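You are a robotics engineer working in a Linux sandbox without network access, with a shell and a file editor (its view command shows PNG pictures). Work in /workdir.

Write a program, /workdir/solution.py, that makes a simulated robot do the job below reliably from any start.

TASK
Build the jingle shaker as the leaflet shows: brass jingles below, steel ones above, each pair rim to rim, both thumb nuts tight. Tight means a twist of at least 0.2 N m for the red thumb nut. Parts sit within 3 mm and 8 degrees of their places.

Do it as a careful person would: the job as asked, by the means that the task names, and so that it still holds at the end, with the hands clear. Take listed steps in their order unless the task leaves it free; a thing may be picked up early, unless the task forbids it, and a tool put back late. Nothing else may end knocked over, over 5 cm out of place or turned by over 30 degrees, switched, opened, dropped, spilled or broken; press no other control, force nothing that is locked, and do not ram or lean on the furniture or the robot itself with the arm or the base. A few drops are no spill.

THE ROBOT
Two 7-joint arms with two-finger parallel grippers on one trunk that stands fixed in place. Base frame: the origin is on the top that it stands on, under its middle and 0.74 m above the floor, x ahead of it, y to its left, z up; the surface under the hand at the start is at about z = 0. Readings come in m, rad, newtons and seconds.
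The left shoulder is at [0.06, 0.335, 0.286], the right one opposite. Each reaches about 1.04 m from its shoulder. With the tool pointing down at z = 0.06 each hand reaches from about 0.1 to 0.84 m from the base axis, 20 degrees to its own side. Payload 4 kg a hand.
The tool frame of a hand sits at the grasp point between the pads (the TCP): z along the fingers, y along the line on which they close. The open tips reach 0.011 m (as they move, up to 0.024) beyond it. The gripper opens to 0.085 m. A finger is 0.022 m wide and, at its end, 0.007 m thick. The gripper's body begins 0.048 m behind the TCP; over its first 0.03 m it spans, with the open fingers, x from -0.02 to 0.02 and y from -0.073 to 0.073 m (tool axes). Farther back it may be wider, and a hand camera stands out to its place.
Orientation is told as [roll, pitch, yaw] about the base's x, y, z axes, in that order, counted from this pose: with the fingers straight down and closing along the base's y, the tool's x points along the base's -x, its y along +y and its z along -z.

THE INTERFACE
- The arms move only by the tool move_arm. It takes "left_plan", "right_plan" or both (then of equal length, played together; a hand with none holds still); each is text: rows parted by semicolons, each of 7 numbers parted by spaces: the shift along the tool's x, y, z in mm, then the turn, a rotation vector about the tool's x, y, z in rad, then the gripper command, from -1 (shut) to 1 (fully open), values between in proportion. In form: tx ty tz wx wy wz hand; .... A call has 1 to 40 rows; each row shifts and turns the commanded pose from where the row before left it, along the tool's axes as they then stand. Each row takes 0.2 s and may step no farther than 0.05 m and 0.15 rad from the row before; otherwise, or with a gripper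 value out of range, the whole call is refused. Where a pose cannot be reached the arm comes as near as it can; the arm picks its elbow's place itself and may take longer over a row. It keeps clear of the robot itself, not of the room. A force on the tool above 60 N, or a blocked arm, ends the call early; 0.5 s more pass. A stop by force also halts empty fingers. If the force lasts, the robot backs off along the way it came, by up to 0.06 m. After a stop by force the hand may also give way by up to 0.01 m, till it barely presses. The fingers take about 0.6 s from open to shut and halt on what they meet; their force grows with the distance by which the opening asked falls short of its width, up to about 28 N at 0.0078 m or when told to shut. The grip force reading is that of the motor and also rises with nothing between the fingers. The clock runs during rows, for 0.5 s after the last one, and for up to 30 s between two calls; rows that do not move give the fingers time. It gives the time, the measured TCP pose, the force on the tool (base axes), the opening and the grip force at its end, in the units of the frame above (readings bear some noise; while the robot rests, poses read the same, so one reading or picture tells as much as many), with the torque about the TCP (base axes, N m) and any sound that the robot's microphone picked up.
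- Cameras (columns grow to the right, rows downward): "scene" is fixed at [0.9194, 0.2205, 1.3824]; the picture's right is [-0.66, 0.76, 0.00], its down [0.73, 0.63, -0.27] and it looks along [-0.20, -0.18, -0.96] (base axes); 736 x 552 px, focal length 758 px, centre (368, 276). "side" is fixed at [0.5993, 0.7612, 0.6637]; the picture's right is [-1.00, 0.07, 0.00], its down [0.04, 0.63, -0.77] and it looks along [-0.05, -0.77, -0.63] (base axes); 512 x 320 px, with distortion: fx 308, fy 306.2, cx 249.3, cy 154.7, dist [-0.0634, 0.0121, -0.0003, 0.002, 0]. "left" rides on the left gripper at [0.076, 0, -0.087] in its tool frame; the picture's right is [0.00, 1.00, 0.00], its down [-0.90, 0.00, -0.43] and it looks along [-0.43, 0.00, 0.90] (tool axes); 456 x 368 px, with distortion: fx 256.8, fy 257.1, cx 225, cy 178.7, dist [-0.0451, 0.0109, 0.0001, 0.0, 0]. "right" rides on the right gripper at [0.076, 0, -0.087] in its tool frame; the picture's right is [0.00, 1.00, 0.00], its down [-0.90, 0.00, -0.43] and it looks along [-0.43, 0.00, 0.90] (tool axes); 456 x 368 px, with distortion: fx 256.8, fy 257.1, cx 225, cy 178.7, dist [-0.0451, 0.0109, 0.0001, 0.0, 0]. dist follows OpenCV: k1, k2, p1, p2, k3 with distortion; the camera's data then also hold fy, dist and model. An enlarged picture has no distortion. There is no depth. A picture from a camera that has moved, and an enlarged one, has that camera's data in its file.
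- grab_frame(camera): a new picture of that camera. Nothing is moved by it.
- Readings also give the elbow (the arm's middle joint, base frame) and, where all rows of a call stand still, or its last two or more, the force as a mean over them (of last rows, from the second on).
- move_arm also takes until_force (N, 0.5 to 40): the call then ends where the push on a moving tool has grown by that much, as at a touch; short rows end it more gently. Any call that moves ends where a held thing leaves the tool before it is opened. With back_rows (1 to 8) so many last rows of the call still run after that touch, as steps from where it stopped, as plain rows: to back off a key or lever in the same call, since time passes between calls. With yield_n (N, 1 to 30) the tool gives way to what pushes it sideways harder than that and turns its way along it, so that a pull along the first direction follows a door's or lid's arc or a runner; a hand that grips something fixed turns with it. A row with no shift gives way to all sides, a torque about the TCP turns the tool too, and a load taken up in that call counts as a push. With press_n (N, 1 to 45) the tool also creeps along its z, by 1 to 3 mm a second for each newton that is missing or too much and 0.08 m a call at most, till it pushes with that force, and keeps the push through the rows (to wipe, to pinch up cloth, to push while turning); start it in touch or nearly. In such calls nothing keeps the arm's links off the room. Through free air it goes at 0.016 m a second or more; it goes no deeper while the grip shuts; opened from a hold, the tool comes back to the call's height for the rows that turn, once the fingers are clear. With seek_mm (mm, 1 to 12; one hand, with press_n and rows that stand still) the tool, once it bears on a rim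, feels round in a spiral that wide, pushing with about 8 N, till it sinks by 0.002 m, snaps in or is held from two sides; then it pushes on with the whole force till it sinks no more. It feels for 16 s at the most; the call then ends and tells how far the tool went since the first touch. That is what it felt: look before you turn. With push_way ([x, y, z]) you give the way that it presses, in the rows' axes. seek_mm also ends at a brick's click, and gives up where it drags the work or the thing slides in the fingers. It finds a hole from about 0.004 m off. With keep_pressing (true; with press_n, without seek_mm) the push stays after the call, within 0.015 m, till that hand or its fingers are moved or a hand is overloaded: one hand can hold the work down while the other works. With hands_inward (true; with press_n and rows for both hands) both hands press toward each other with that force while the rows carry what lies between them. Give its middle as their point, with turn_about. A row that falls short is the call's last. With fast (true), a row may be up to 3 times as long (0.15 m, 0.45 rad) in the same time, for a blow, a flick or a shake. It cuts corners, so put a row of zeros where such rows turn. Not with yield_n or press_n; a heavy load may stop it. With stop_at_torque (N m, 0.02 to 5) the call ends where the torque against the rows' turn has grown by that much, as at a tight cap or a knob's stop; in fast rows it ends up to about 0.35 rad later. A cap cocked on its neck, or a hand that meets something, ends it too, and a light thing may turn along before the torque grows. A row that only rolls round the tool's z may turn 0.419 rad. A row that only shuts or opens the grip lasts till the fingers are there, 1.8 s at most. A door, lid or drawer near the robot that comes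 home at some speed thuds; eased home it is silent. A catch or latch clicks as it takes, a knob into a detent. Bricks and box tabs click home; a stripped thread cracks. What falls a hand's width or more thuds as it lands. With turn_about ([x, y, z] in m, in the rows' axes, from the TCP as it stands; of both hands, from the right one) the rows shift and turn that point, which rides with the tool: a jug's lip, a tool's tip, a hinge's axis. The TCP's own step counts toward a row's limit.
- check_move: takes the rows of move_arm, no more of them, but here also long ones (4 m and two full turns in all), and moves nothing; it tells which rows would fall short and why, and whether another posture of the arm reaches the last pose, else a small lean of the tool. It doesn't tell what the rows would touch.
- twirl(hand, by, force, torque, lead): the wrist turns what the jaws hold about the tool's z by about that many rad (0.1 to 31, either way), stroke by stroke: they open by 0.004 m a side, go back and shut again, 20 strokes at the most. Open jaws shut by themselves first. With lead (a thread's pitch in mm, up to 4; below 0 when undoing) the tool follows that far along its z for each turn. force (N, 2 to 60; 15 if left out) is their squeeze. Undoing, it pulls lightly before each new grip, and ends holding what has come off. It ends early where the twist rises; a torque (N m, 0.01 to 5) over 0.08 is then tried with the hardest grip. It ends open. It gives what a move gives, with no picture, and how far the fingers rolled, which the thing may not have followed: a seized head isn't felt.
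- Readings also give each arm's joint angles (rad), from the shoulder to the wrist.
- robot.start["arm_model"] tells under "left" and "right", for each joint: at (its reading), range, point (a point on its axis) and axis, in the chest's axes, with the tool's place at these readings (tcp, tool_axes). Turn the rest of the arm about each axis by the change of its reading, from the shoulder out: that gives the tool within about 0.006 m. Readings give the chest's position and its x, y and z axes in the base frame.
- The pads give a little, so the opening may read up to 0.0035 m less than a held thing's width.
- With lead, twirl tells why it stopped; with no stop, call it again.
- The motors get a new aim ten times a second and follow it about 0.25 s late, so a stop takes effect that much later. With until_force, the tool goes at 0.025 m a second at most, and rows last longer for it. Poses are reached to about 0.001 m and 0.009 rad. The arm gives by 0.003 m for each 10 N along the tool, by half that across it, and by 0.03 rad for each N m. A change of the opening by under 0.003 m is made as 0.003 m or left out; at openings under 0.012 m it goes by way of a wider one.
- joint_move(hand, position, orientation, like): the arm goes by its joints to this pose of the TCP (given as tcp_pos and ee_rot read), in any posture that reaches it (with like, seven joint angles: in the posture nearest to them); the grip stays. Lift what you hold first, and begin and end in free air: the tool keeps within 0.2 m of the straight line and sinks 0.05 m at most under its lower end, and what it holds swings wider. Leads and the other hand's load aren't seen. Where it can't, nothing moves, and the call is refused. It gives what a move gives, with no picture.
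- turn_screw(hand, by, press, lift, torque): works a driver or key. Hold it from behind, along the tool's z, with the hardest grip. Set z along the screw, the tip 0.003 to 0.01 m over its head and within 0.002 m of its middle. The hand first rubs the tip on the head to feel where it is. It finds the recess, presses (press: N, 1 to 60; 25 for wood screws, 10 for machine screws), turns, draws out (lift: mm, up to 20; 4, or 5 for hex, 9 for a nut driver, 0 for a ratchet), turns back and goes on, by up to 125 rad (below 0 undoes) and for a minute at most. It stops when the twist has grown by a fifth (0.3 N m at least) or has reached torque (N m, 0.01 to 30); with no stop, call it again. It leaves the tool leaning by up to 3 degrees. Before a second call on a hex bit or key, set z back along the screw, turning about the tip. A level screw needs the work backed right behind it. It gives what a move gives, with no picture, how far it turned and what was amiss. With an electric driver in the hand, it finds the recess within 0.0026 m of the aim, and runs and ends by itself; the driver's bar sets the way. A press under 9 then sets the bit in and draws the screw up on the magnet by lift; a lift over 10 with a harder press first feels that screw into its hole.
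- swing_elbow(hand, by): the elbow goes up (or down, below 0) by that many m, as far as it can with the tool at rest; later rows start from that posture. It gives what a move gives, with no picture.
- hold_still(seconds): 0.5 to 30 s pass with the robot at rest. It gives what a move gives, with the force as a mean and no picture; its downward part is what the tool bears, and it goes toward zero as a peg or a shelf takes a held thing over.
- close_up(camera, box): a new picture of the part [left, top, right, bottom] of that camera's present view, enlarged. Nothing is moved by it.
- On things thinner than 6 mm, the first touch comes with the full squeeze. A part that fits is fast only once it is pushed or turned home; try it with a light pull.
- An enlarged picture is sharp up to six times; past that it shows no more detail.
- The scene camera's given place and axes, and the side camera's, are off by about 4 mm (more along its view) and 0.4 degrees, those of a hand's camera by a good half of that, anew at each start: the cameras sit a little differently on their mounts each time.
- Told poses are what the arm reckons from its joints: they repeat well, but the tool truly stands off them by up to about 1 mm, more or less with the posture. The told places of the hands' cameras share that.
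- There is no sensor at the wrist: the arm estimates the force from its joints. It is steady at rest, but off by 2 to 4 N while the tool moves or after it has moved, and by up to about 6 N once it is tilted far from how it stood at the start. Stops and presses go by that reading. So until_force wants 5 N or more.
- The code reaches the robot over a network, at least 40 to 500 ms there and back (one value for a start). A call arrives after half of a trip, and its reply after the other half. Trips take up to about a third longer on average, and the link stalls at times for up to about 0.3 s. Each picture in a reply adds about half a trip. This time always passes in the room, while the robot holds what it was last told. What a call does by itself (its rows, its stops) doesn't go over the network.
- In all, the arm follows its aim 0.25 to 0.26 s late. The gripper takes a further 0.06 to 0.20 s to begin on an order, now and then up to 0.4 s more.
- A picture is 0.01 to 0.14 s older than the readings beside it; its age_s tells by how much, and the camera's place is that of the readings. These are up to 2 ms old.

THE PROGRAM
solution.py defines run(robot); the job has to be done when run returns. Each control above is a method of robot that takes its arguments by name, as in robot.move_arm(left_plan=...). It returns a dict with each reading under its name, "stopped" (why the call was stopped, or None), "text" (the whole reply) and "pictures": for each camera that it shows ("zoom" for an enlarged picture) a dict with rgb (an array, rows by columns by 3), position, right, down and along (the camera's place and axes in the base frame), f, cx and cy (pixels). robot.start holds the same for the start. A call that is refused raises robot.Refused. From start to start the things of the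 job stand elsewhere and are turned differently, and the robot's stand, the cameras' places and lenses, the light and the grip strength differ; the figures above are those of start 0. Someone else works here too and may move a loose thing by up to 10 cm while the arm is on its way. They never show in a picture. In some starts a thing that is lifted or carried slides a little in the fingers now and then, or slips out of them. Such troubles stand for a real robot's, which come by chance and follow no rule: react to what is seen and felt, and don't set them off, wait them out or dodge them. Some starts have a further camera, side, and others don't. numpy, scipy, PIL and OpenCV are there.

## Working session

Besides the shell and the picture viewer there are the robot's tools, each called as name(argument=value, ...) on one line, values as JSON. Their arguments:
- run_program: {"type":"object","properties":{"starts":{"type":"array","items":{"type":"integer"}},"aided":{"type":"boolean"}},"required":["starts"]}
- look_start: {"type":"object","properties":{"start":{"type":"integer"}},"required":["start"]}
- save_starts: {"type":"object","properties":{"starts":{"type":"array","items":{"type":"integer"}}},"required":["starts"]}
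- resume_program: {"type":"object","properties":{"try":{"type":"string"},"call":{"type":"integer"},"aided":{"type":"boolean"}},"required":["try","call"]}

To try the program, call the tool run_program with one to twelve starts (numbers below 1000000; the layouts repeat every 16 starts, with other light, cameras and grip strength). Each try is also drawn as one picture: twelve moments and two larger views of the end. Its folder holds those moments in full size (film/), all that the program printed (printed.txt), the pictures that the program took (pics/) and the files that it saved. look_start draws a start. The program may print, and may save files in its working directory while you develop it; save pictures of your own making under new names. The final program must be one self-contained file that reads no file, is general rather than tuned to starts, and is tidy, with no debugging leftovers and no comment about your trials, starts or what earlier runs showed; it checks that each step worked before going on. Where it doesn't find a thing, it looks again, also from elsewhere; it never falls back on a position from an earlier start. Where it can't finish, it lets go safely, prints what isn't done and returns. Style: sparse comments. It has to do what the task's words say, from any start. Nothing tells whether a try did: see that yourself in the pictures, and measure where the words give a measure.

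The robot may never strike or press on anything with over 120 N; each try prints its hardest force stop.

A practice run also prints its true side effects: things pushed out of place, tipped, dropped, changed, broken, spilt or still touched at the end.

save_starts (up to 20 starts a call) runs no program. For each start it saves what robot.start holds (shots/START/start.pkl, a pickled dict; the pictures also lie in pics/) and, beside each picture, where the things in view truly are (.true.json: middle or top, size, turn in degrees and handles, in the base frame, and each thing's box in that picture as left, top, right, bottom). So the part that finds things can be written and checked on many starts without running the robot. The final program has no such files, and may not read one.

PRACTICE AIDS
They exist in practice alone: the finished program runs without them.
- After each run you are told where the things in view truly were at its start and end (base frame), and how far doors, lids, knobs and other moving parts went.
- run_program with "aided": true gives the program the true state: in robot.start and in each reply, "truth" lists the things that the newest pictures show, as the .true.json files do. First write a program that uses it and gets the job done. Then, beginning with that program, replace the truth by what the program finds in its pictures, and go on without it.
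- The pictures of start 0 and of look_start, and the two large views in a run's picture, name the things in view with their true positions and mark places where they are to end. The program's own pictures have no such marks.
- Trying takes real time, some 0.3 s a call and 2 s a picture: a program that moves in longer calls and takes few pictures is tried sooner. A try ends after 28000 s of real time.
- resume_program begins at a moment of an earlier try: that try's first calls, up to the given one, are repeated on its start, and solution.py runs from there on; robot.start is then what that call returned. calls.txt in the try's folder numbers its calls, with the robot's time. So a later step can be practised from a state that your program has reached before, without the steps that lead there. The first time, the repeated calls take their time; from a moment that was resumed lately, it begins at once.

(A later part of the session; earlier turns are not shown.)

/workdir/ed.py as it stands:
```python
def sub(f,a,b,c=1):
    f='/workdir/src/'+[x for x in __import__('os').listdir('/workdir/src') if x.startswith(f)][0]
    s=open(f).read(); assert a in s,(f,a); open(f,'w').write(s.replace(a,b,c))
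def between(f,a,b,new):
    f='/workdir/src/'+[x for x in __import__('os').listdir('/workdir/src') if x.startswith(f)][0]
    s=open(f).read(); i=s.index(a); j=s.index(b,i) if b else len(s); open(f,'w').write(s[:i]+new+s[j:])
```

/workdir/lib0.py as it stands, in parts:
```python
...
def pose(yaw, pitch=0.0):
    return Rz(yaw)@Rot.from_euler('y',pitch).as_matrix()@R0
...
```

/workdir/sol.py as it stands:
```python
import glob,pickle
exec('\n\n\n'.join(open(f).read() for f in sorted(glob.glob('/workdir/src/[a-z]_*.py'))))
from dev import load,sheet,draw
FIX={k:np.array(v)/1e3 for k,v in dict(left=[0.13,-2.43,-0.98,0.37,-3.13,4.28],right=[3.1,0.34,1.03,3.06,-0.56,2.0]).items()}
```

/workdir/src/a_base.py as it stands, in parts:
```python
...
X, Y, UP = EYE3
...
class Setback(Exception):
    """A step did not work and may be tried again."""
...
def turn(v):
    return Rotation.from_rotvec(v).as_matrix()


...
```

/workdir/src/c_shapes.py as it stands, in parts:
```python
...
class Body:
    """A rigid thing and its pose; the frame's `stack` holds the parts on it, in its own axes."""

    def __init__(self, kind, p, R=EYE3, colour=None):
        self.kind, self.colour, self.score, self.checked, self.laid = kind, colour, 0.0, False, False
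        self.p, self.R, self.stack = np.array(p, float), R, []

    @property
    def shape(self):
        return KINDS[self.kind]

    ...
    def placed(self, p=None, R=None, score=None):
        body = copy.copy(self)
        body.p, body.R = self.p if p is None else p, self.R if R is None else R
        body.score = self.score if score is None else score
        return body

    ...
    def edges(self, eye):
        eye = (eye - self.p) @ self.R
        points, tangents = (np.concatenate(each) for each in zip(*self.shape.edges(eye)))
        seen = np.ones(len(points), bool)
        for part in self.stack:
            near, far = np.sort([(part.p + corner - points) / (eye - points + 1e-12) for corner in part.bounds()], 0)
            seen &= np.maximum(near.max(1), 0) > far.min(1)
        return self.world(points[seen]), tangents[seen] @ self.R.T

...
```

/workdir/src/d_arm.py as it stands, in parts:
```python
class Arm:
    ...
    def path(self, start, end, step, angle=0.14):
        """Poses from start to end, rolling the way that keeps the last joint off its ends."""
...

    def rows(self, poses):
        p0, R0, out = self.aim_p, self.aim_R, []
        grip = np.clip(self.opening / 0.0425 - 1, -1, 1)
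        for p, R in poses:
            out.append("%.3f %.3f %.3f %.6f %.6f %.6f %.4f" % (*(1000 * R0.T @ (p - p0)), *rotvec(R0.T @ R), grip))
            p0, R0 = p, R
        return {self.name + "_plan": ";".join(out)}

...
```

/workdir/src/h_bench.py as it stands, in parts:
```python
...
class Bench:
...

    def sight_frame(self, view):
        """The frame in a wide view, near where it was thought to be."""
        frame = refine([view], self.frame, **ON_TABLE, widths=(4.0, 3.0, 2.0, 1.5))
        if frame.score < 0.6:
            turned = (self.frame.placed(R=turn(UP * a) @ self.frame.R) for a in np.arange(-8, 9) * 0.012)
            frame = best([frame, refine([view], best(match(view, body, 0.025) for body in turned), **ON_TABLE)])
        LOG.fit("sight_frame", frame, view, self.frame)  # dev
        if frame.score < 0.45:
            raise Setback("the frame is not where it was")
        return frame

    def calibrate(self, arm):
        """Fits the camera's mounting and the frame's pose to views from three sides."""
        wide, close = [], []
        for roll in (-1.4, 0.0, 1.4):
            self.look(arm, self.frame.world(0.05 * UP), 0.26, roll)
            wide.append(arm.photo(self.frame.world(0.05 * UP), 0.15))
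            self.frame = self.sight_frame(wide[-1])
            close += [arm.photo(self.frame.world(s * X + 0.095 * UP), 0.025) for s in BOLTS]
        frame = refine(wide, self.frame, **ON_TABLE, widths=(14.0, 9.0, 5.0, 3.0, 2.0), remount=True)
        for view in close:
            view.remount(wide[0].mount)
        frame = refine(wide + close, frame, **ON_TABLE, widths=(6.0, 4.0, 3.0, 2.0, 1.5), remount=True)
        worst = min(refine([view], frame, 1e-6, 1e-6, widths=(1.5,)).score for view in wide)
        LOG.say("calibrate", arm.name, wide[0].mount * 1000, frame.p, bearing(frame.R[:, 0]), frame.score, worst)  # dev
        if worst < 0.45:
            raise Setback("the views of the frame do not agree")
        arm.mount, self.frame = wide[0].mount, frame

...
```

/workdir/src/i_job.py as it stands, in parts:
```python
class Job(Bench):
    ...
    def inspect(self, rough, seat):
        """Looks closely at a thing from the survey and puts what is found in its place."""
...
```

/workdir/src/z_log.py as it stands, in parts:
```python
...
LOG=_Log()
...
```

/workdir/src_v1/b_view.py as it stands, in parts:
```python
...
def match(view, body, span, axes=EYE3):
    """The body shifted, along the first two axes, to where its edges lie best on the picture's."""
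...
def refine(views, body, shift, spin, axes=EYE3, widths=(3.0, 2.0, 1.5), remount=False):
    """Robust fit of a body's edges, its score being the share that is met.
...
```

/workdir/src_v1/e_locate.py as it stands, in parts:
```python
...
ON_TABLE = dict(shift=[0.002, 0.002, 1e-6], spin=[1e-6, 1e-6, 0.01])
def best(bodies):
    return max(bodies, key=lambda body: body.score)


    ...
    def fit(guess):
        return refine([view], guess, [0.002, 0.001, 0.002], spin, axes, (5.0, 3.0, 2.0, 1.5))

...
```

View /workdir/runs/015_start6/film.png

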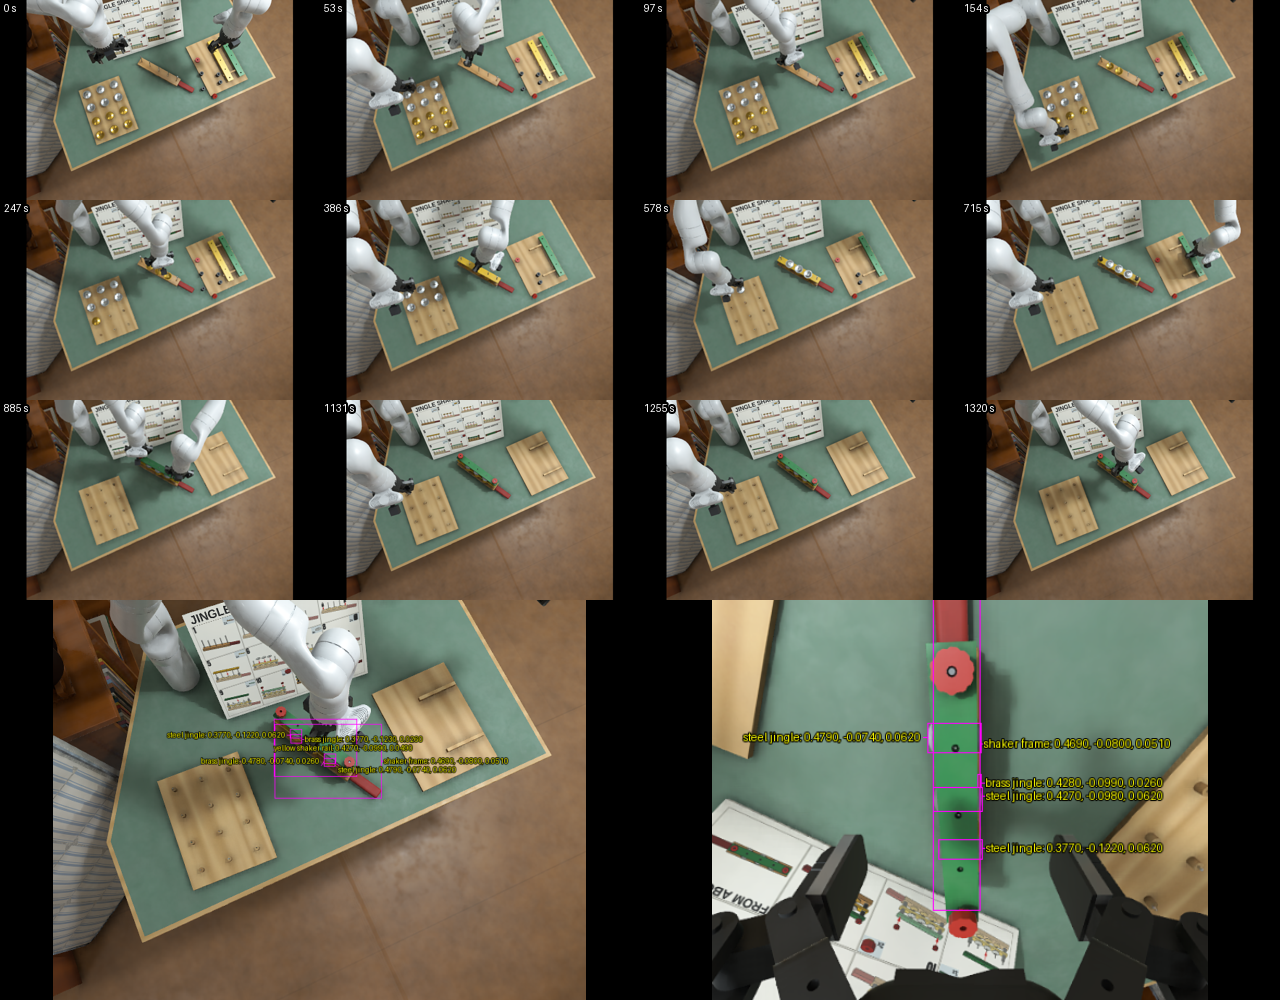

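```bash
cd /workdir && sed -n '712,745p;764,776p' runs/015_start6/printed.txt | cut -c1-215; echo; sed -n '724,743p;800,830p' runs/015_start26/printed.txt | cut -c1-215; echo; sed -n '700,722p' runs/015_start3/printed.txt | cut -c1-215
```

```text
    l 845.7 [0.4706 0.4209 0.3897] e [ 0.6  0.9 -0.3] [-4  1  0] F [-1.3  0.6  0.6] Tz 0.08 w 0.036 0.1 q [-0.4  0.3 -0.2  1.3  0.   1.6 -0. ] ed 16 gap 147  
  travel right [ 0.3285 -0.1443  0.1554] cost 0.0 1
    r 848.5 [ 0.328  -0.1438  0.1548] e [-0.5  0.5 -0.6] [-6  0  2] F [0.6 1.5 1.4] Tz 0.05 w 0.0396 0.0 q [ 0.7  0.3  0.1  2.1 -0.   0.8 -1.1] ed 7 gap 41  
    r 849.6 [ 0.3283 -0.1439  0.1551] e [-0.2  0.4 -0.3] [-5 -1  2] F [0.5 1.4 1.5] Tz 0.04 w 0.0396 0.0 q [ 0.7  0.3  0.1  2.1 -0.   0.8 -1.1] ed 7 gap 41  
  FIT nut #162 nut red score 0.77 [ 329.1 -143.5  110.8] d [ 0.6  0.7 -1. ] tilt 0.8 
    r 851.3 [ 0.3292 -0.143   0.1428] e [0.1 0.5 0.4] [-6  0  4] F [-0.1  0.5  1. ] Tz 0.25 w 0.0396 0.1 q [ 0.7  0.3  0.1  2.1 -0.   0.7 -1. ] ed 8 gap 40  
    r 853.1 [ 0.3288 -0.144   0.1249] e [-0.3 -0.5  0.5] [-6  0  2] F [-1.4  2.3  2. ] Tz 0.23 w 0.0396 0.1 q [ 0.7  0.3  0.1  2.2 -0.   0.7 -1. ] ed 8 gap 40  
    r 854.6 [ 0.3289 -0.1439  0.1249] e [-0.2 -0.4  0.5] [ 2 -5  2] F [-1.4  2.   1.2] Tz 0.18 w 0.0267 23.3 q [ 0.7  0.3  0.1  2.2 -0.1  0.6 -1. ] ed 7 gap 40  
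  travel left [ 0.512  -0.0302  0.1554] cost 0.0 1
    l 858.0 [ 0.5112 -0.0305  0.1553] e [-0.8 -0.3 -0.1] [-1 -1 -3] F [-0.8  0.7  0.3] Tz 0.03 w 0.0389 0.1 q [ 0.4  0.8 -0.4  1.2  0.3  1.2 -0.2] ed 72 gap 119  
    l 859.1 [ 0.5113 -0.0301  0.1555] e [-0.7  0.1  0.1] [-1 -1 -3] F [-0.7  0.7  0.3] Tz -0.01 w 0.0389 0.0 q [ 0.4  0.8 -0.4  1.2  0.3  1.2 -0.2] ed 72 gap 119  
  FIT nut #163 nut red score 0.74 [511.4 -29.7 110.2] d [-0.5  0.4 -1.6] tilt 0.7 
    l 860.6 [ 0.5113 -0.0298  0.141 ] e [-0.1 -0.1 -0.9] [-1 -1 -3] F [-1.7 -0.6  2.4] Tz 0.09 w 0.0389 0.0 q [ 0.4  0.8 -0.4  1.2  0.4  1.2 -0.2] ed 72 gap 118  
    l 862.4 [ 0.5115 -0.0297  0.1233] e [ 0.1  0.  -0.6] [-1 -1 -3] F [-1.1  0.9  1.4] Tz 0.25 w 0.0389 0.1 q [ 0.4  0.8 -0.5  1.3  0.4  1.1 -0.2] ed 77 gap 117  
    l 885.0 [ 0.5129 -0.0316  0.1225] e 0 0 F [-1.1  0.5  0. ] Tz -0.06 w 0.0409 0.1 q [ 0.3  1.  -0.9  1.2  0.8  1.3  2.7] ed 153 gap 122  {'fingers rolled': 6.196, 'strokes': 3}
    l 885.9 [ 0.5117 -0.0293  0.1225] e [ 0.3  0.4 -0.4] [-5 -3  0] F [-0.3  1.1  0.4] Tz -0.11 w 0.0409 0.0 q [ 0.3  1.  -0.9  1.3  0.8  1.2  2.6] ed 154 gap 122  
    l 917.6 [ 0.5122 -0.0302  0.1213] e 0 0 F [-1.4  0.9  1.1] Tz 0.09 w 0.0413 0.1 q [ 0.3  0.9 -0.8  1.3  0.7  1.2  2.6] ed 140 gap 122  {'fingers rolled': 6.196, 'strokes': 3}
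    l 918.5 [ 0.5113 -0.0299  0.1223] e [-0.1 -0.2  0.4] [-3  2 -1] F [-0.7  1.6  0.4] Tz 0.04 w 0.0409 0.0 q [ 0.3  0.9 -0.8  1.2  0.7  1.2  2.6] ed 139 gap 121  
    l 950.5 [ 0.5115 -0.0301  0.121 ] e 0 0 F [-0.7  0.6  0. ] Tz 0.04 w 0.0409 0.0 q [ 0.3  0.9 -0.8  1.3  0.7  1.2  2.5] ed 136 gap 121  {'fingers rolled': 6.196, 'strokes': 3}
    l 951.4 [ 0.5117 -0.0292  0.121 ] e [0.3 0.5 0.1] [3 2 1] F [-1.6  1.1  0.7] Tz 0.05 w 0.0409 0.1 q [ 0.3  0.9 -0.8  1.2  0.7  1.2  2.5] ed 135 gap 121  
    l 983.2 [ 0.5114 -0.0299  0.12  ] e 0 0 F [-1.2 -0.5 -0.1] Tz 0.04 w 0.0409 0.1 q [ 0.3  0.9 -0.8  1.2  0.6  1.2  2.5] ed 131 gap 120  {'fingers rolled': 6.196, 'strokes': 3}
    l 984.1 [ 0.5114 -0.0299  0.12  ] e [-0.  -0.2  0.1] [3 2 0] F [-1.2 -0.5 -0.1] Tz 0.03 w 0.0409 0.0 q [ 0.3  0.9 -0.8  1.2  0.6  1.2  2.5] ed 131 gap 120  
    l 1015.6 [ 0.5122 -0.0297  0.119 ] e 0 0 F [-1.5  0.6  0.2] Tz 0.01 w 0.0409 0.0 q [ 0.3  0.9 -0.8  1.2  0.6  1.2  2.4] ed 129 gap 120  {'fingers rolled': 6.196, 'strokes': 3}
    l 1016.5 [ 0.5122 -0.0297  0.119 ] e [0.8 0.  0.1] [-1  6  0] F [-1.4  0.6  0.2] Tz 0.02 w 0.0409 0.0 q [ 0.3  0.9 -0.8  1.2  0.6  1.2  2.4] ed 129 gap 120  
    l 1047.9 [ 0.5115 -0.0299  0.1182] e 0 0 F [-1.3  0.4 -0.5] Tz 0.04 w 0.0409 0.1 q [ 0.3  0.9 -0.7  1.3  0.6  1.2  2.3] ed 124 gap 120  {'fingers rolled': 6.196, 'strokes': 3}
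    l 1048.8 [ 0.5114 -0.0297  0.1181] e [-0.   0.  -0.5] [-1 -5  2] F [-0.6  0.4  0.4] Tz 0.06 w 0.0409 0.0 q [ 0.3  0.9 -0.7  1.3  0.6  1.2  2.3] ed 125 gap 121  
    l 1097.7 [ 0.5137 -0.0344  0.1187] e 0 0 F [-1.2  1.   0.4] Tz 0.17 w 0.0409 0.0 q [ 0.7  0.8  0.   1.2 -0.   1.1 -0.5] ed 3 gap 107  {'fingers rolled': 6.196, 'strokes': 5}
    l 1098.8 [ 0.5112 -0.0294  0.118 ] e [-0.2  0.3 -0.6] [1 4 0] F [-0.7  0.2 -0.4] Tz 0.13 w 0.0409 0.1 q [ 0.7  0.8  0.   1.3 -0.   1.1 -0.5] ed 3 gap 108  
    l 1118.0 [ 0.5128 -0.0328  0.1157] e 0 0 F [-1.9  0.   0.3] Tz 0.1 w 0.0 19.4 q [ 0.6  0.8 -0.2  1.3  0.1  1.1  0.2] ed 32 gap 111 the grip shut on nothing {'fingers rolled': 1.606, 'strokes': 2}
    l 1119.4 [ 0.5126 -0.0326  0.1503] e [-0.2  0.2 -0.4] [-2 -1  0] F [-1.2  0.1 -0.8] Tz 0.03 w 0.0 19.6 q [ 0.6  0.8 -0.2  1.2  0.1  1.2  0.2] ed 31 gap 114  
  FIT nut #164 nut red score 0.16 [501.8 -36.4 108.8] d [-10.4  -6.3  -1.4] tilt 2.1 
Setback: the nut is not where it was
    r 1123.6 [ 0.3297 -0.1436  0.1246] e [0. 0. 0.] [0 0 0] F [-1.9  2.3 -0.3] Tz 0.01 w 0.0347 0.0 q [ 0.7  0.3  0.1  2.2 -0.1  0.7 -1. ] ed 8 gap 40  
    r 1124.9 [ 0.3293 -0.1438  0.1403] e [-0.4 -0.2  0.3] [0 0 0] F [1.4 2.  2.2] Tz -0.04 w 0.0347 0.1 q [ 0.7  0.3  0.1  2.1 -0.   0.7 -1.1] ed 8 gap 40  
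    r 1150.5 [ 0.3298 -0.1436  0.142 ] e [-0.5 -0.1 -0.4] [ 2 -1  1] F [-1.2  4.5  1.5] Tz 0.21 w 0.0389 0.1 q [ 0.7  0.3  0.1  2.1 -0.   0.7 -1.2] ed 4 gap 40  
    r 1152.4 [ 0.3297 -0.1439  0.1238] e [-0.6 -0.4 -0.6] [ 2 -1  3] F [0.4 2.6 1.9] Tz 0.27 w 0.0389 0.0 q [ 0.7  0.3  0.1  2.2 -0.   0.6 -1.2] ed 4 gap 40  
    r 1153.8 [ 0.3298 -0.1439  0.1239] e [-0.5 -0.4 -0.5] [ 1 -3  3] F [0.6 2.5 2.1] Tz 0.26 w 0.0264 23.7 q [ 0.7  0.3  0.1  2.2 -0.   0.6 -1.2] ed 4 gap 40  
  travel left [ 0.5255 -0.0535  0.1539] cost 0.0 1
    l 1157.2 [ 0.5256 -0.0539  0.1528] e [ 0.1 -0.4 -1.1] [ 2  2 -1] F [-1.8  1.9  0.2] Tz 0.07 w 0.0389 0.1 q [ 0.6  0.8 -0.1  1.1  0.1  1.2 -0.1] ed 22 gap 108  
    l 1158.3 [ 0.5262 -0.0526  0.1539] e [0.7 0.9 0. ] [2 2 1] F [-2.   1.1  0.9] Tz 0.07 w 0.0389 0.1 q [ 0.6  0.8 -0.1  1.1  0.1  1.2 -0.1] ed 22 gap 108  
  FIT nut #168 nut red score 0.75 [525.2 -53.3 105.1] d [-0.3  0.1 -5.1] tilt 0.8 
    l 1159.9 [ 0.5254 -0.0525  0.1357] e [ 0.2  0.8 -1. ] [2 2 1] F [-1.6  0.8  1. ] Tz 0.14 w 0.0389 0.1 q [ 0.6  0.8 -0.1  1.1  0.1  1.2 -0.1] ed 22 gap 107  
    l 1161.8 [ 0.5254 -0.0527  0.1189] e [0.2 0.6 0.2] [2 2 1] F [-0.9 -0.2  0.7] Tz 0.19 w 0.0389 0.1 q [ 0.6  0.9 -0.1  1.1  0.1  1.1 -0.1] ed 22 gap 105  
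    l 1196.9 [ 0.5259 -0.0539  0.1195] e 0 0 F [-0.9  0.  -0.4] Tz -0.01 w 0.0403 0.0 q [ 0.4  0.9 -0.6  1.1  0.5  1.2  1.7] ed 92 gap 112 the twist at the wrist rose to the torque asked for {'fingers rolled': 5.009
    l 1198.3 [ 0.5262 -0.0539  0.155 ] e [0.3 0.  0.5] [-2 -1  0] F [-1.9  0.8 -1. ] Tz -0.09 w 0.0403 0.0 q [ 0.4  0.9 -0.6  1.1  0.5  1.3  1.7] ed 89 gap 114  
  FIT nut #169 nut red score 0.77 [525.5 -53.8 104.5] d [-0.  -0.3 -0.7] tilt 0.4 
    r 1200.2 [ 0.3297 -0.144   0.1239] e [-0.6 -0.5 -0.5] [ 2 -1  1] F [0.3 2.2 2.3] Tz 0.18 w 0.0356 0.1 q [ 0.7  0.3  0.1  2.2 -0.   0.6 -1.2] ed 4 gap 40  

    r 897.4 [0.3846 0.0066 0.122 ] e 0 0 F [-0.9 -1.9  0.9] Tz -0.04 w 0.0409 0.1 q [ 1.2  0.6  0.6  1.7 -0.4  0.9 -2.4] ed 93 gap 58  {'fingers rolled': 6.196, 'strokes': 3}
    r 898.2 [0.3848 0.008  0.1205] e [ 0.2  0.3 -0.4] [-3  5 -2] F [-0.5 -1.9  1.9] Tz -0.05 w 0.0409 0.0 q [ 1.2  0.6  0.6  1.7 -0.4  0.9 -2.5] ed 93 gap 57  
    r 930.2 [0.3844 0.0074 0.1195] e 0 0 F [ 0.8 -0.2 -0.1] Tz -0.07 w 0.0409 0.0 q [ 1.2  0.7  0.7  1.7 -0.5  0.9 -2.3] ed 102 gap 57  {'fingers rolled': 6.196, 'strokes': 3}
    r 931.1 [0.3843 0.0076 0.1196] e [-0.3 -0.1 -0.3] [3 1 0] F [ 0.2 -0.1 -0.2] Tz -0.07 w 0.0409 0.1 q [ 1.2  0.6  0.7  1.7 -0.5  0.9 -2.3] ed 103 gap 57  
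    r 962.7 [0.384 0.008 0.119] e 0 0 F [-0.3 -1.7  0.6] Tz 0.0 w 0.0409 0.1 q [ 1.2  0.6  0.6  1.7 -0.4  0.9 -2.3] ed 88 gap 58  {'fingers rolled': 6.196, 'strokes': 3}
    r 963.5 [0.385  0.0075 0.1184] e [ 0.4 -0.2 -0.5] [-2  1  0] F [-0.2 -1.4  0.6] Tz 0.0 w 0.0409 0.1 q [ 1.2  0.6  0.6  1.7 -0.4  0.9 -2.3] ed 88 gap 58  
    r 995.6 [0.3846 0.0071 0.1181] e 0 0 F [ 0.3 -0.6 -0.4] Tz -0.1 w 0.0409 0.1 q [ 1.2  0.6  0.6  1.7 -0.4  0.9 -2.2] ed 95 gap 57  {'fingers rolled': 6.196, 'strokes': 3}
    r 996.5 [0.3844 0.008  0.1183] e [-0.2  0.3 -0.3] [-3 -1  0] F [ 0.  -0.6 -0.5] Tz -0.03 w 0.0409 0.0 q [ 1.2  0.6  0.6  1.7 -0.4  0.9 -2.2] ed 95 gap 57  
    r 1033.1 [0.3813 0.0109 0.119 ] e 0 0 F [-0.8  0.  -0.4] Tz -0.13 w 0.0403 0.0 q [ 1.1  0.6  0.5  1.7 -0.4  0.9 -2.2] ed 76 gap 59  {'fingers rolled': 6.196, 'strokes': 3}
    r 1033.9 [0.385  0.0074 0.1179] e [ 0.4 -0.3 -0.7] [-1 -5  0] F [-1.2  0.1  0.7] Tz 0.0 w 0.0403 0.1 q [ 1.1  0.6  0.5  1.7 -0.4  0.9 -2.2] ed 77 gap 59  
    r 1072.2 [0.3816 0.0122 0.1201] e 0 0 F [-0.5 -0.3  0.6] Tz -0.05 w 0.0397 0.1 q [ 1.2  0.6  0.5  1.7 -0.4  0.9 -2.1] ed 81 gap 58  {'fingers rolled': 6.196, 'strokes': 3}
    r 1073.2 [0.384  0.0075 0.1187] e [-0.6 -0.2  0.1] [0 3 0] F [-1.1  0.8  0.5] Tz -0.12 w 0.0397 0.1 q [ 1.1  0.6  0.5  1.7 -0.4  0.9 -2.1] ed 80 gap 58  
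    r 1111.8 [0.3838 0.01   0.1197] e 0 0 F [-0.7  0.7  0.2] Tz 0.05 w 0.04 0.1 q [ 1.1  0.6  0.4  1.7 -0.3  0.9 -2. ] ed 67 gap 60  {'fingers rolled': 6.196, 'strokes': 3}
    r 1112.6 [0.384  0.0079 0.1184] e [-0.6  0.2 -0.2] [ 0 -2  0] F [-1.2  1.4  0.2] Tz 0.01 w 0.04 0.1 q [ 1.1  0.6  0.4  1.7 -0.3  0.9 -2. ] ed 66 gap 60  
    r 1161.8 [0.3778 0.0187 0.1203] e 0 0 F [-0.3 -0.2 -0.2] Tz -0.07 w 0.0409 0.1 q [ 0.7  0.6 -0.3  1.7  0.2  0.9  0.7] ed 46 gap 62  {'fingers rolled': 6.196, 'strokes': 5}
    r 1163.0 [0.3843 0.0078 0.1186] e [-0.3  0.1 -0. ] [ 2 -2  0] F [-0.7 -0.5  0.8] Tz -0.18 w 0.0409 0.1 q [ 0.6  0.6 -0.3  1.7  0.2  0.9  0.7] ed 45 gap 63  
    r 1179.5 [0.3775 0.0038 0.1179] e 0 0 F [-0.6  0.5  0.7] Tz -0.07 w 0.0 22.9 q [ 0.7  0.6 -0.1  1.7  0.1  0.9  0.3] ed 27 gap 62 the grip shut on nothing {'fingers rolled': 0.367, 'strokes': 1}
    r 1180.9 [0.3774 0.0038 0.1533] e [-0.1  0.   0.4] [ 2 -1  0] F [-0.9 -0.7  0.2] Tz -0.07 w 0.0 23.6 q [ 0.7  0.5 -0.2  1.7  0.1  1.   0.4] ed 26 gap 66  
  FIT nut #154 nut red score 0.16 [381.6  17.  105.2] d [-3.3 10.6 -5.1] tilt 4.2 
Setback: the nut is not where it was
    l 1285.7 [0.5674 0.1259 0.1244] e [ 0.   0.2 -0.1] [-1  3 -1] F [ 0.4 -1.2 -1.1] Tz -0.02 w 0.0397 0.1 q [ 0.2  0.8 -0.4  1.4  0.3  1.  -0.3] ed 66 gap 412  
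    l 1308.0 [0.5664 0.1258 0.1238] e 0 0 F [ 0.3  0.6 -1. ] Tz -0.09 w 0.0403 0.1 q [-0.1  0.9 -0.9  1.4  0.7  1.2  2.5] ed 158 gap 414  {'fingers rolled': 6.196, 'strokes': 3}
    l 1308.8 [0.5676 0.1261 0.1238] e [0.2 0.4 0.3] [-4  3  0] F [ 0.9 -0.1 -1.6] Tz -0.15 w 0.0403 0.0 q [-0.1  0.9 -0.9  1.4  0.7  1.2  2.5] ed 159 gap 414  
    l 1340.6 [0.5665 0.1256 0.1232] e 0 0 F [ 0.5 -1.8 -0.7] Tz -0.05 w 0.0403 0.0 q [-0.   0.9 -0.8  1.4  0.7  1.2  2.5] ed 142 gap 414  {'fingers rolled': 6.196, 'strokes': 3}
    l 1341.4 [0.5673 0.1259 0.122 ] e [-0.1  0.2 -0.5] [1 5 0] F [ 0.5 -1.8 -0.9] Tz 0.0 w 0.0403 0.1 q [-0.   0.9 -0.8  1.4  0.7  1.2  2.5] ed 142 gap 414  
    l 1372.9 [0.5667 0.1262 0.1213] e 0 0 F [ 0.6 -1.7 -0.8] Tz -0.03 w 0.0403 0.1 q [-0.   0.9 -0.8  1.4  0.6  1.1  2.4] ed 136 gap 414  {'fingers rolled': 6.196, 'strokes': 3}
    l 1373.7 [0.5668 0.1261 0.1214] e [-0.6  0.4 -0.1] [ 1 -4  0] F [ 0.4 -1.1 -0.7] Tz 0.03 w 0.0403 0.1 q [-0.   0.9 -0.8  1.4  0.6  1.1  2.4] ed 136 gap 414  
    l 1405.2 [0.5669 0.1261 0.1207] e 0 0 F [ 0.1 -1.4 -0.5] Tz 0.05 w 0.0403 0.1 q [-0.   0.9 -0.7  1.4  0.6  1.1  2.3] ed 131 gap 414  {'fingers rolled': 6.196, 'strokes': 3}
    l 1406.0 [0.5669 0.1261 0.1207] e [-0.5  0.4  0.2] [-3 -1  0] F [ 0.1 -1.5 -0.6] Tz 0.06 w 0.0403 0.0 q [-0.   0.9 -0.7  1.4  0.6  1.1  2.3] ed 131 gap 414  
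    l 1437.5 [0.5672 0.1261 0.1195] e 0 0 F [ 0.8 -1.7 -1.4] Tz -0.05 w 0.0403 0.1 q [-0.   0.9 -0.7  1.4  0.6  1.1  2.3] ed 127 gap 414  {'fingers rolled': 6.196, 'strokes': 3}
    l 1438.3 [0.5671 0.1261 0.1193] e [-0.3  0.4 -0.2] [-5 -3  0] F [ 0.6 -1.3 -1.7] Tz -0.02 w 0.0403 0.1 q [-0.   0.9 -0.7  1.4  0.6  1.1  2.2] ed 127 gap 414  
    l 1470.0 [0.5669 0.1265 0.119 ] e 0 0 F [-0.4 -1.2 -0.4] Tz -0.07 w 0.0403 0.1 q [ 0.   0.8 -0.7  1.4  0.6  1.1  2.2] ed 124 gap 414  {'fingers rolled': 6.196, 'strokes': 3}
    l 1470.8 [0.5676 0.1253 0.1182] e [ 0.2 -0.4 -0.4] [-2 -2  0] F [ 0.9 -1.5 -2.2] Tz 0.02 w 0.0403 0.1 q [ 0.   0.9 -0.7  1.4  0.6  1.1  2.2] ed 123 gap 413  
    l 1504.1 [0.5687 0.1247 0.1189] e 0 0 F [ 1.  -1.2 -2.1] Tz 0.03 w 0.04 0.0 q [ 0.   0.8 -0.7  1.4  0.6  1.1  2.1] ed 118 gap 413  {'fingers rolled': 6.196, 'strokes': 3}
    l 1504.9 [0.5667 0.1258 0.1178] e [-0.7  0.1 -0.8] [ 5  7 -1] F [ 1.3 -0.8 -1.1] Tz -0.09 w 0.04 0.1 q [ 0.   0.8 -0.7  1.4  0.6  1.1  2.1] ed 118 gap 413  
    l 1552.9 [0.5678 0.1229 0.1179] e 0 0 F [ 1.5 -1.6 -2.1] Tz -0.15 w 0.0409 0.0 q [ 0.   0.8 -0.6  1.4  0.5  1.1  2. ] ed 112 gap 413  {'fingers rolled': 6.196, 'strokes': 5}
    l 1553.8 [0.5672 0.1256 0.1191] e [-0.2 -0.1  0.5] [5 2 0] F [ 0.7 -1.1 -2.8] Tz -0.02 w 0.0409 0.1 q [ 0.   0.8 -0.6  1.4  0.5  1.1  2. ] ed 112 gap 413  
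    l 1598.6 [0.567  0.1238 0.1182] e 0 0 F [ 0.7 -0.1 -2.8] Tz 0.19 w 0.0403 0.0 q [ 0.1  0.8 -0.6  1.4  0.5  1.1  1.9] ed 108 gap 413  {'fingers rolled': 6.196, 'strokes': 5}
    l 1599.4 [0.5681 0.125  0.1186] e [ 0.7 -0.7 -0. ] [-2 -1  0] F [ 1.4 -0.1 -1.4] Tz 0.12 w 0.0403 0.1 q [ 0.   0.8 -0.6  1.4  0.5  1.1  1.9] ed 107 gap 413  
    l 1638.0 [0.568  0.1246 0.1185] e 0 0 F [ 1.2 -0.8 -1.7] Tz -0.04 w 0.0397 0.1 q [ 0.1  0.8 -0.6  1.4  0.5  1.1  1.8] ed 104 gap 413  {'fingers rolled': 6.196, 'strokes': 3}
    l 1638.8 [0.5681 0.1256 0.1183] e [ 0.7 -0.1 -0.3] [-2 -1  0] F [ 0.8 -0.2 -2. ] Tz 0.01 w 0.0397 0.1 q [ 0.1  0.8 -0.6  1.4  0.5  1.1  1.8] ed 104 gap 413  
    l 1676.9 [0.5676 0.1256 0.1186] e 0 0 F [ 2.1 -1.7 -1.4] Tz -0.03 w 0.0403 0.0 q [ 0.1  0.8 -0.6  1.4  0.5  1.1  1.7] ed 100 gap 413  {'fingers rolled': 6.196, 'strokes': 3}
    l 1677.7 [0.5676 0.1256 0.1186] e [ 0.2 -0.1 -0. ] [-2 -1  0] F [ 1.9 -1.8 -1.3] Tz -0.03 w 0.0403 0.1 q [ 0.1  0.8 -0.6  1.4  0.5  1.1  1.7] ed 100 gap 413  
    l 1725.2 [0.5683 0.1229 0.1188] e 0 0 F [-0.4 -0.5 -1. ] Tz -0.06 w 0.04 0.1 q [ 0.1  0.8 -0.5  1.4  0.5  1.1  1.6] ed 95 gap 412  {'fingers rolled': 6.196, 'strokes': 5}
    l 1726.0 [0.5681 0.1257 0.1188] e [ 0.7 -0.   0.2] [4 1 0] F [ 1.5 -1.2 -2. ] Tz 0.1 w 0.04 0.1 q [ 0.1  0.8 -0.6  1.4  0.4  1.1  1.6] ed 95 gap 413  
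    l 1727.5 [0.5679 0.1261 0.1532] e [ 0.2  0.4 -0.5] [2 0 0] F [ 1.  -1.  -1.7] Tz -0.21 w 0.04 0.1 q [ 0.1  0.8 -0.6  1.3  0.4  1.1  1.7] ed 93 gap 413  
  FIT nut #162 nut red score 0.78 [568.3 122.6 104.9] d [ 1.6 -3.5 -6.1] tilt 0.7 
    r 1729.2 [ 0.3034 -0.0026  0.0263] e [-0.1  0.1 -0.2] [-1  2  1] F [-1.3  0.1 -0.5] Tz -0.13 w 0.0377 0.1 q [ 0.9  0.7 -0.   2.   0.   0.5 -0.5] ed 13 gap 56  
    r 1731.8 [ 0.3034 -0.0025  0.1395] e [-0.1  0.2 -0.1] [-1  2  1] F [-0.3 -1.7 -0.4] Tz -0.26 w 0.0377 0.0 q [ 0.9  0.4 -0.1  1.9  0.   0.8 -0.5] ed 12 gap 69  
Setback: the nut is not tight
    l 1734.5 [0.5676 0.1257 0.1534] e [-0.2 -0.4 -0.3] [-6  1 -8] F [ 1.5 -0.2 -1.6] Tz -0.05 w 0.0481 0.1 q [ 0.1  0.8 -0.6  1.3  0.4  1.1  1.7] ed 94 gap 413  

    l 1033.8 [ 0.4002 -0.0501  0.1191] e 0 0 F [-0.5 -1.7  0.8] Tz 0.05 w 0.0396 0.0 q [ 0.6  0.7 -0.4  1.5  0.3  1.   0.6] ed 63 gap 42 the twist at the wrist rose to the torque asked for {'fingers rolled': 1.815, 
    l 1035.3 [ 0.4006 -0.0501  0.1544] e [0.4 0.  0.3] [-2  0  0] F [-0.3 -2.4  0. ] Tz 0.02 w 0.0396 0.0 q [ 0.6  0.7 -0.4  1.5  0.3  1.   0.6] ed 62 gap 45  
  FIT nut #151 nut red score 0.78 [401.1 -43.7 105. ] d [ 1.5  9.2 -5.9] tilt 0.2 
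    r 1037.3 [ 0.617  -0.0883  0.1229] e [-0.2  0.2 -0. ] [-1  3  2] F [1.8 0.  0.6] Tz -0.03 w 0.0356 0.1 q [-0.   1.1 -0.7  0.9  0.2  1.4 -1.4] ed 97 gap 130  
    r 1038.6 [ 0.617  -0.0884  0.1421] e [-0.2  0.1 -0.2] [-1  3  2] F [1.5 0.  0.6] Tz -0.07 w 0.0356 0.1 q [-0.   1.1 -0.7  0.9  0.2  1.4 -1.4] ed 95 gap 130  
=== TIGHTEN t 1038.6
stances [(0.2, 'right', 'handle'), (2.2, 'right', 'handle'), (3.2, 'right', 'handle')]
  travel left [0.47 0.42 0.39] cost 0.0 1
    l 1042.5 [0.471  0.4208 0.3898] e [ 1.   0.8 -0.2] [-2  0  0] F [ 1.7 -3.4  0.7] Tz 0.08 w 0.0396 0.1 q [-0.1  0.3  0.2  1.3 -0.   1.6  0.1] ed 10 gap 57  
  travel right [ 0.5407 -0.0536  0.1977] cost 0.0 1
    r 1046.0 [ 0.5402 -0.0531  0.1981] e [-0.5  0.5  0.4] [-1  2 -2] F [ 2.1 -0.1  0.6] Tz 0.01 w 0.0356 0.1 q [ 0.1  0.8 -0.9  1.2  0.6  1.3 -0.5] ed 134 gap 129  
    r 1047.1 [ 0.5402 -0.0532  0.1979] e [-0.5  0.4  0.2] [-1  2 -3] F [ 2.2 -0.3  0.6] Tz 0.01 w 0.0356 0.1 q [ 0.1  0.8 -0.9  1.2  0.6  1.3 -0.5] ed 134 gap 129  
  FIT sight_frame #152 frame None score 0.95 [513.  -89.2  -0. ] d [  6.4 -21.6  -0. ] tilt 0.0 yaw 169.57
stances [(0.2, 'right', 'handle'), (2.3, 'right', 'handle'), (2.5, 'right', 'handle')]
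  travel right [ 0.47 -0.42  0.39] cost 0.0 1
    r 1050.6 [ 0.4694 -0.4204  0.3887] e [-0.6 -0.4 -1.3] [ 3 -1  2] F [0.4 1.  0. ] Tz 0.01 w 0.0356 0.0 q [-0.8  0.4 -0.9  1.3  0.3  1.6 -0.2] ed 86 gap 137  
  travel left [ 0.3276 -0.0551  0.0568] cost 0.0 1
    l 1054.8 [ 0.3278 -0.0553  0.0555] e [ 0.2 -0.2 -1.3] [ 2  3 -4] F [ 0.6 -2.5  0.1] Tz 0.0 w 0.0543 0.0 q [ 1.   0.7 -0.1  1.9  0.5  0.5 -1.3] ed 23 gap 43  
    l 1055.9 [ 0.3279 -0.0549  0.0561] e [ 0.3  0.2 -0.7] [ 1  3 -5] F [ 0.3 -2.2 -0.2] Tz 0.0 w 0.0543 0.0 q [ 1.   0.7 -0.1  1.9  0.5  0.5 -1.3] ed 23 gap 43  
    l 1057.0 [ 0.3275 -0.0546  0.0443] e [-0.1  0.5 -0.5] [ 2  3 -4] F [ 1.4 -2.   0.2] Tz 0.1 w 0.0543 0.0 q [ 1.   0.7 -0.1  1.9  0.5  0.5 -1.3] ed 22 gap 42  
    l 1058.6 [ 0.3264 -0.0553  0.0395] e [-1.2 -0.2 12.7] [ 6  3 -4] F [-0.4 -2.3  2.9] Tz 0.11 w 0.0548 0.6 q [ 1.   0.7 -0.1  1.9  0.5  0.5 -1.3] ed 20 gap 41 stopped in row 5 (left hand): the force on the tool ch
Setback: the fingers met something at the handle
    l 1061.4 [ 0.3274 -0.0547  0.0395] e [ 0.5  1.  -0.1] [0 0 0] F [ 1.5 -2.9 -1.1] Tz 0.1 w 0.0625 0.1 q [ 1.   0.7 -0.1  1.9  0.5  0.5 -1.3] ed 20 gap 41  
```

```bash
cd /workdir && ls -la --time-style=full-iso runs/015_start3/ | awk '{print $7,$5,$9}' | cut -c1-8,19- ; ls runs/015_start3/pics | wc -l; ls runs/015_start3/pics | head -20; du -sh runs/015*; df -h /workdir | tail -1
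```

```text
  
21:51:11 4096 .
20:55:57 4096 ..
00:00:00 12514 calls.txt
21:51:11 4096 film
00:00:00 1342639 film.png
21:50:21 10795244 log.pkl
21:50:20 12288 pics
21:50:33 96950 printed.txt
20:55:57 76972 solution.py
20:57:18 10765 state_00_63.pkl
20:58:15 10765 state_01_102.pkl
20:59:02 10765 state_02_137.pkl
20:59:50 10765 state_03_173.pkl
21:00:33 10765 state_04_204.pkl
21:01:18 10765 state_05_236.pkl
21:02:11 10765 state_06_269.pkl
21:03:00 10765 state_07_310.pkl
21:03:45 10765 state_08_347.pkl
21:05:29 10765 state_09_406.pkl
21:06:07 10765 state_10_439.pkl
21:06:47 10765 state_11_473.pkl
21:07:27 10765 state_12_506.pkl
21:08:01 10765 state_13_536.pkl
21:08:39 10765 state_14_566.pkl
21:09:18 10765 state_15_598.pkl
21:10:11 10765 state_16_639.pkl
21:10:57 10765 state_17_673.pkl
21:12:06 10765 state_18_713.pkl
21:12:51 10765 state_19_747.pkl
21:30:57 10765 state_20_1038.pkl
21:13:34 10765 state_20_783.pkl
326
000_left.json
000_left.png
000_right.json
000_right.png
000_scene.json
000_scene.png
000_side.json
000_side.png
007_scene.json
007_scene.png
011_right.json
011_right.png
012_zoom.json
012_zoom.png
013_zoom.json
013_zoom.png
014_zoom.json
014_zoom.png
018_zoom.json
018_zoom.png
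55M	runs/015_start26
56M	runs/015_start3
62M	runs/015_start6
/dev/vda        252G  1.9G   80G   3% /
```

```bash
cd /workdir && cat > /tmp/e2.py <<'E'
import sys; sys.path.insert(0,'/workdir')
from ed import *
sub('c_','''    """A rigid thing and its pose; the frame's `stack` holds the parts on it, in its own axes."""''',
'''    """A rigid thing and its pose.

    The frame's `stack` holds the parts on it, in its own axes; the edges of its `marks` count as its own."""''')
sub('c_','self.p, self.R, self.stack = np.array(p, float), R, []','self.p, self.R, self.stack, self.marks = np.array(p, float), R, [], []')
sub('c_','''        points, tangents = (np.concatenate(each) for each in zip(*self.shape.edges(eye)))
''','''        edges = self.shape.edges(eye) + [mark.edges(eye) for mark in self.marks]
        points, tangents = (np.concatenate(each) for each in zip(*edges))
''')
sub('c_','np.maximum(near.max(1), 0) > far.min(1)','np.maximum(near.max(1), 0.001) > far.min(1)')
between('h_','    def sight_frame','    def calibrate','''    def sight_frame(self, view):
        """The frame in a wide view, near where it was thought to be."""
        guess = self.frame.placed()
        guess.marks = [part for part in self.stack if part.colour == "green"]
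        frame = refine([view], guess, **ON_TABLE, widths=(4.0, 3.0, 2.0, 1.5))
        if frame.score < 0.6:
            turned = (guess.placed(R=turn(UP * a) @ guess.R) for a in np.arange(-8, 9) * 0.012)
            frame = best([frame, refine([view], best(match(view, body, 0.025) for body in turned), **ON_TABLE)])
        LOG.fit("sight_frame", frame, view, self.frame)  # dev
        if frame.score < 0.45:
            raise Setback("the frame is not where it was")
        return self.frame.placed(frame.p, frame.R)

''')
sub('d_','''    def rows(self''','''    def rolled(self, by, step=0.41):
        """Poses that wait for the fingers and then roll the hand about its own axis."""
        return [(self.aim_p, self.aim_R @ turn(UP * a)) for a in np.linspace(0, by, int(abs(by) / step) + 2)]

    def rows(self''')
E
python /tmp/e2.py && python - <<'E'
import sys; sys.path.insert(0,'/workdir')
from ov import *
import dev,inspect
print(inspect.getsource(dev.load))
E
```

```text
def load(n):
    f=open(sorted(glob.glob('/workdir/runs/%03d_*/log.pkl'%n))[0] if isinstance(n,int) else n,'rb'); out=[]
    while True:
        try: d=pickle.load(f)
        except Exception: break
        if isinstance(d,list): return d
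        out.append(d)
    return out
```

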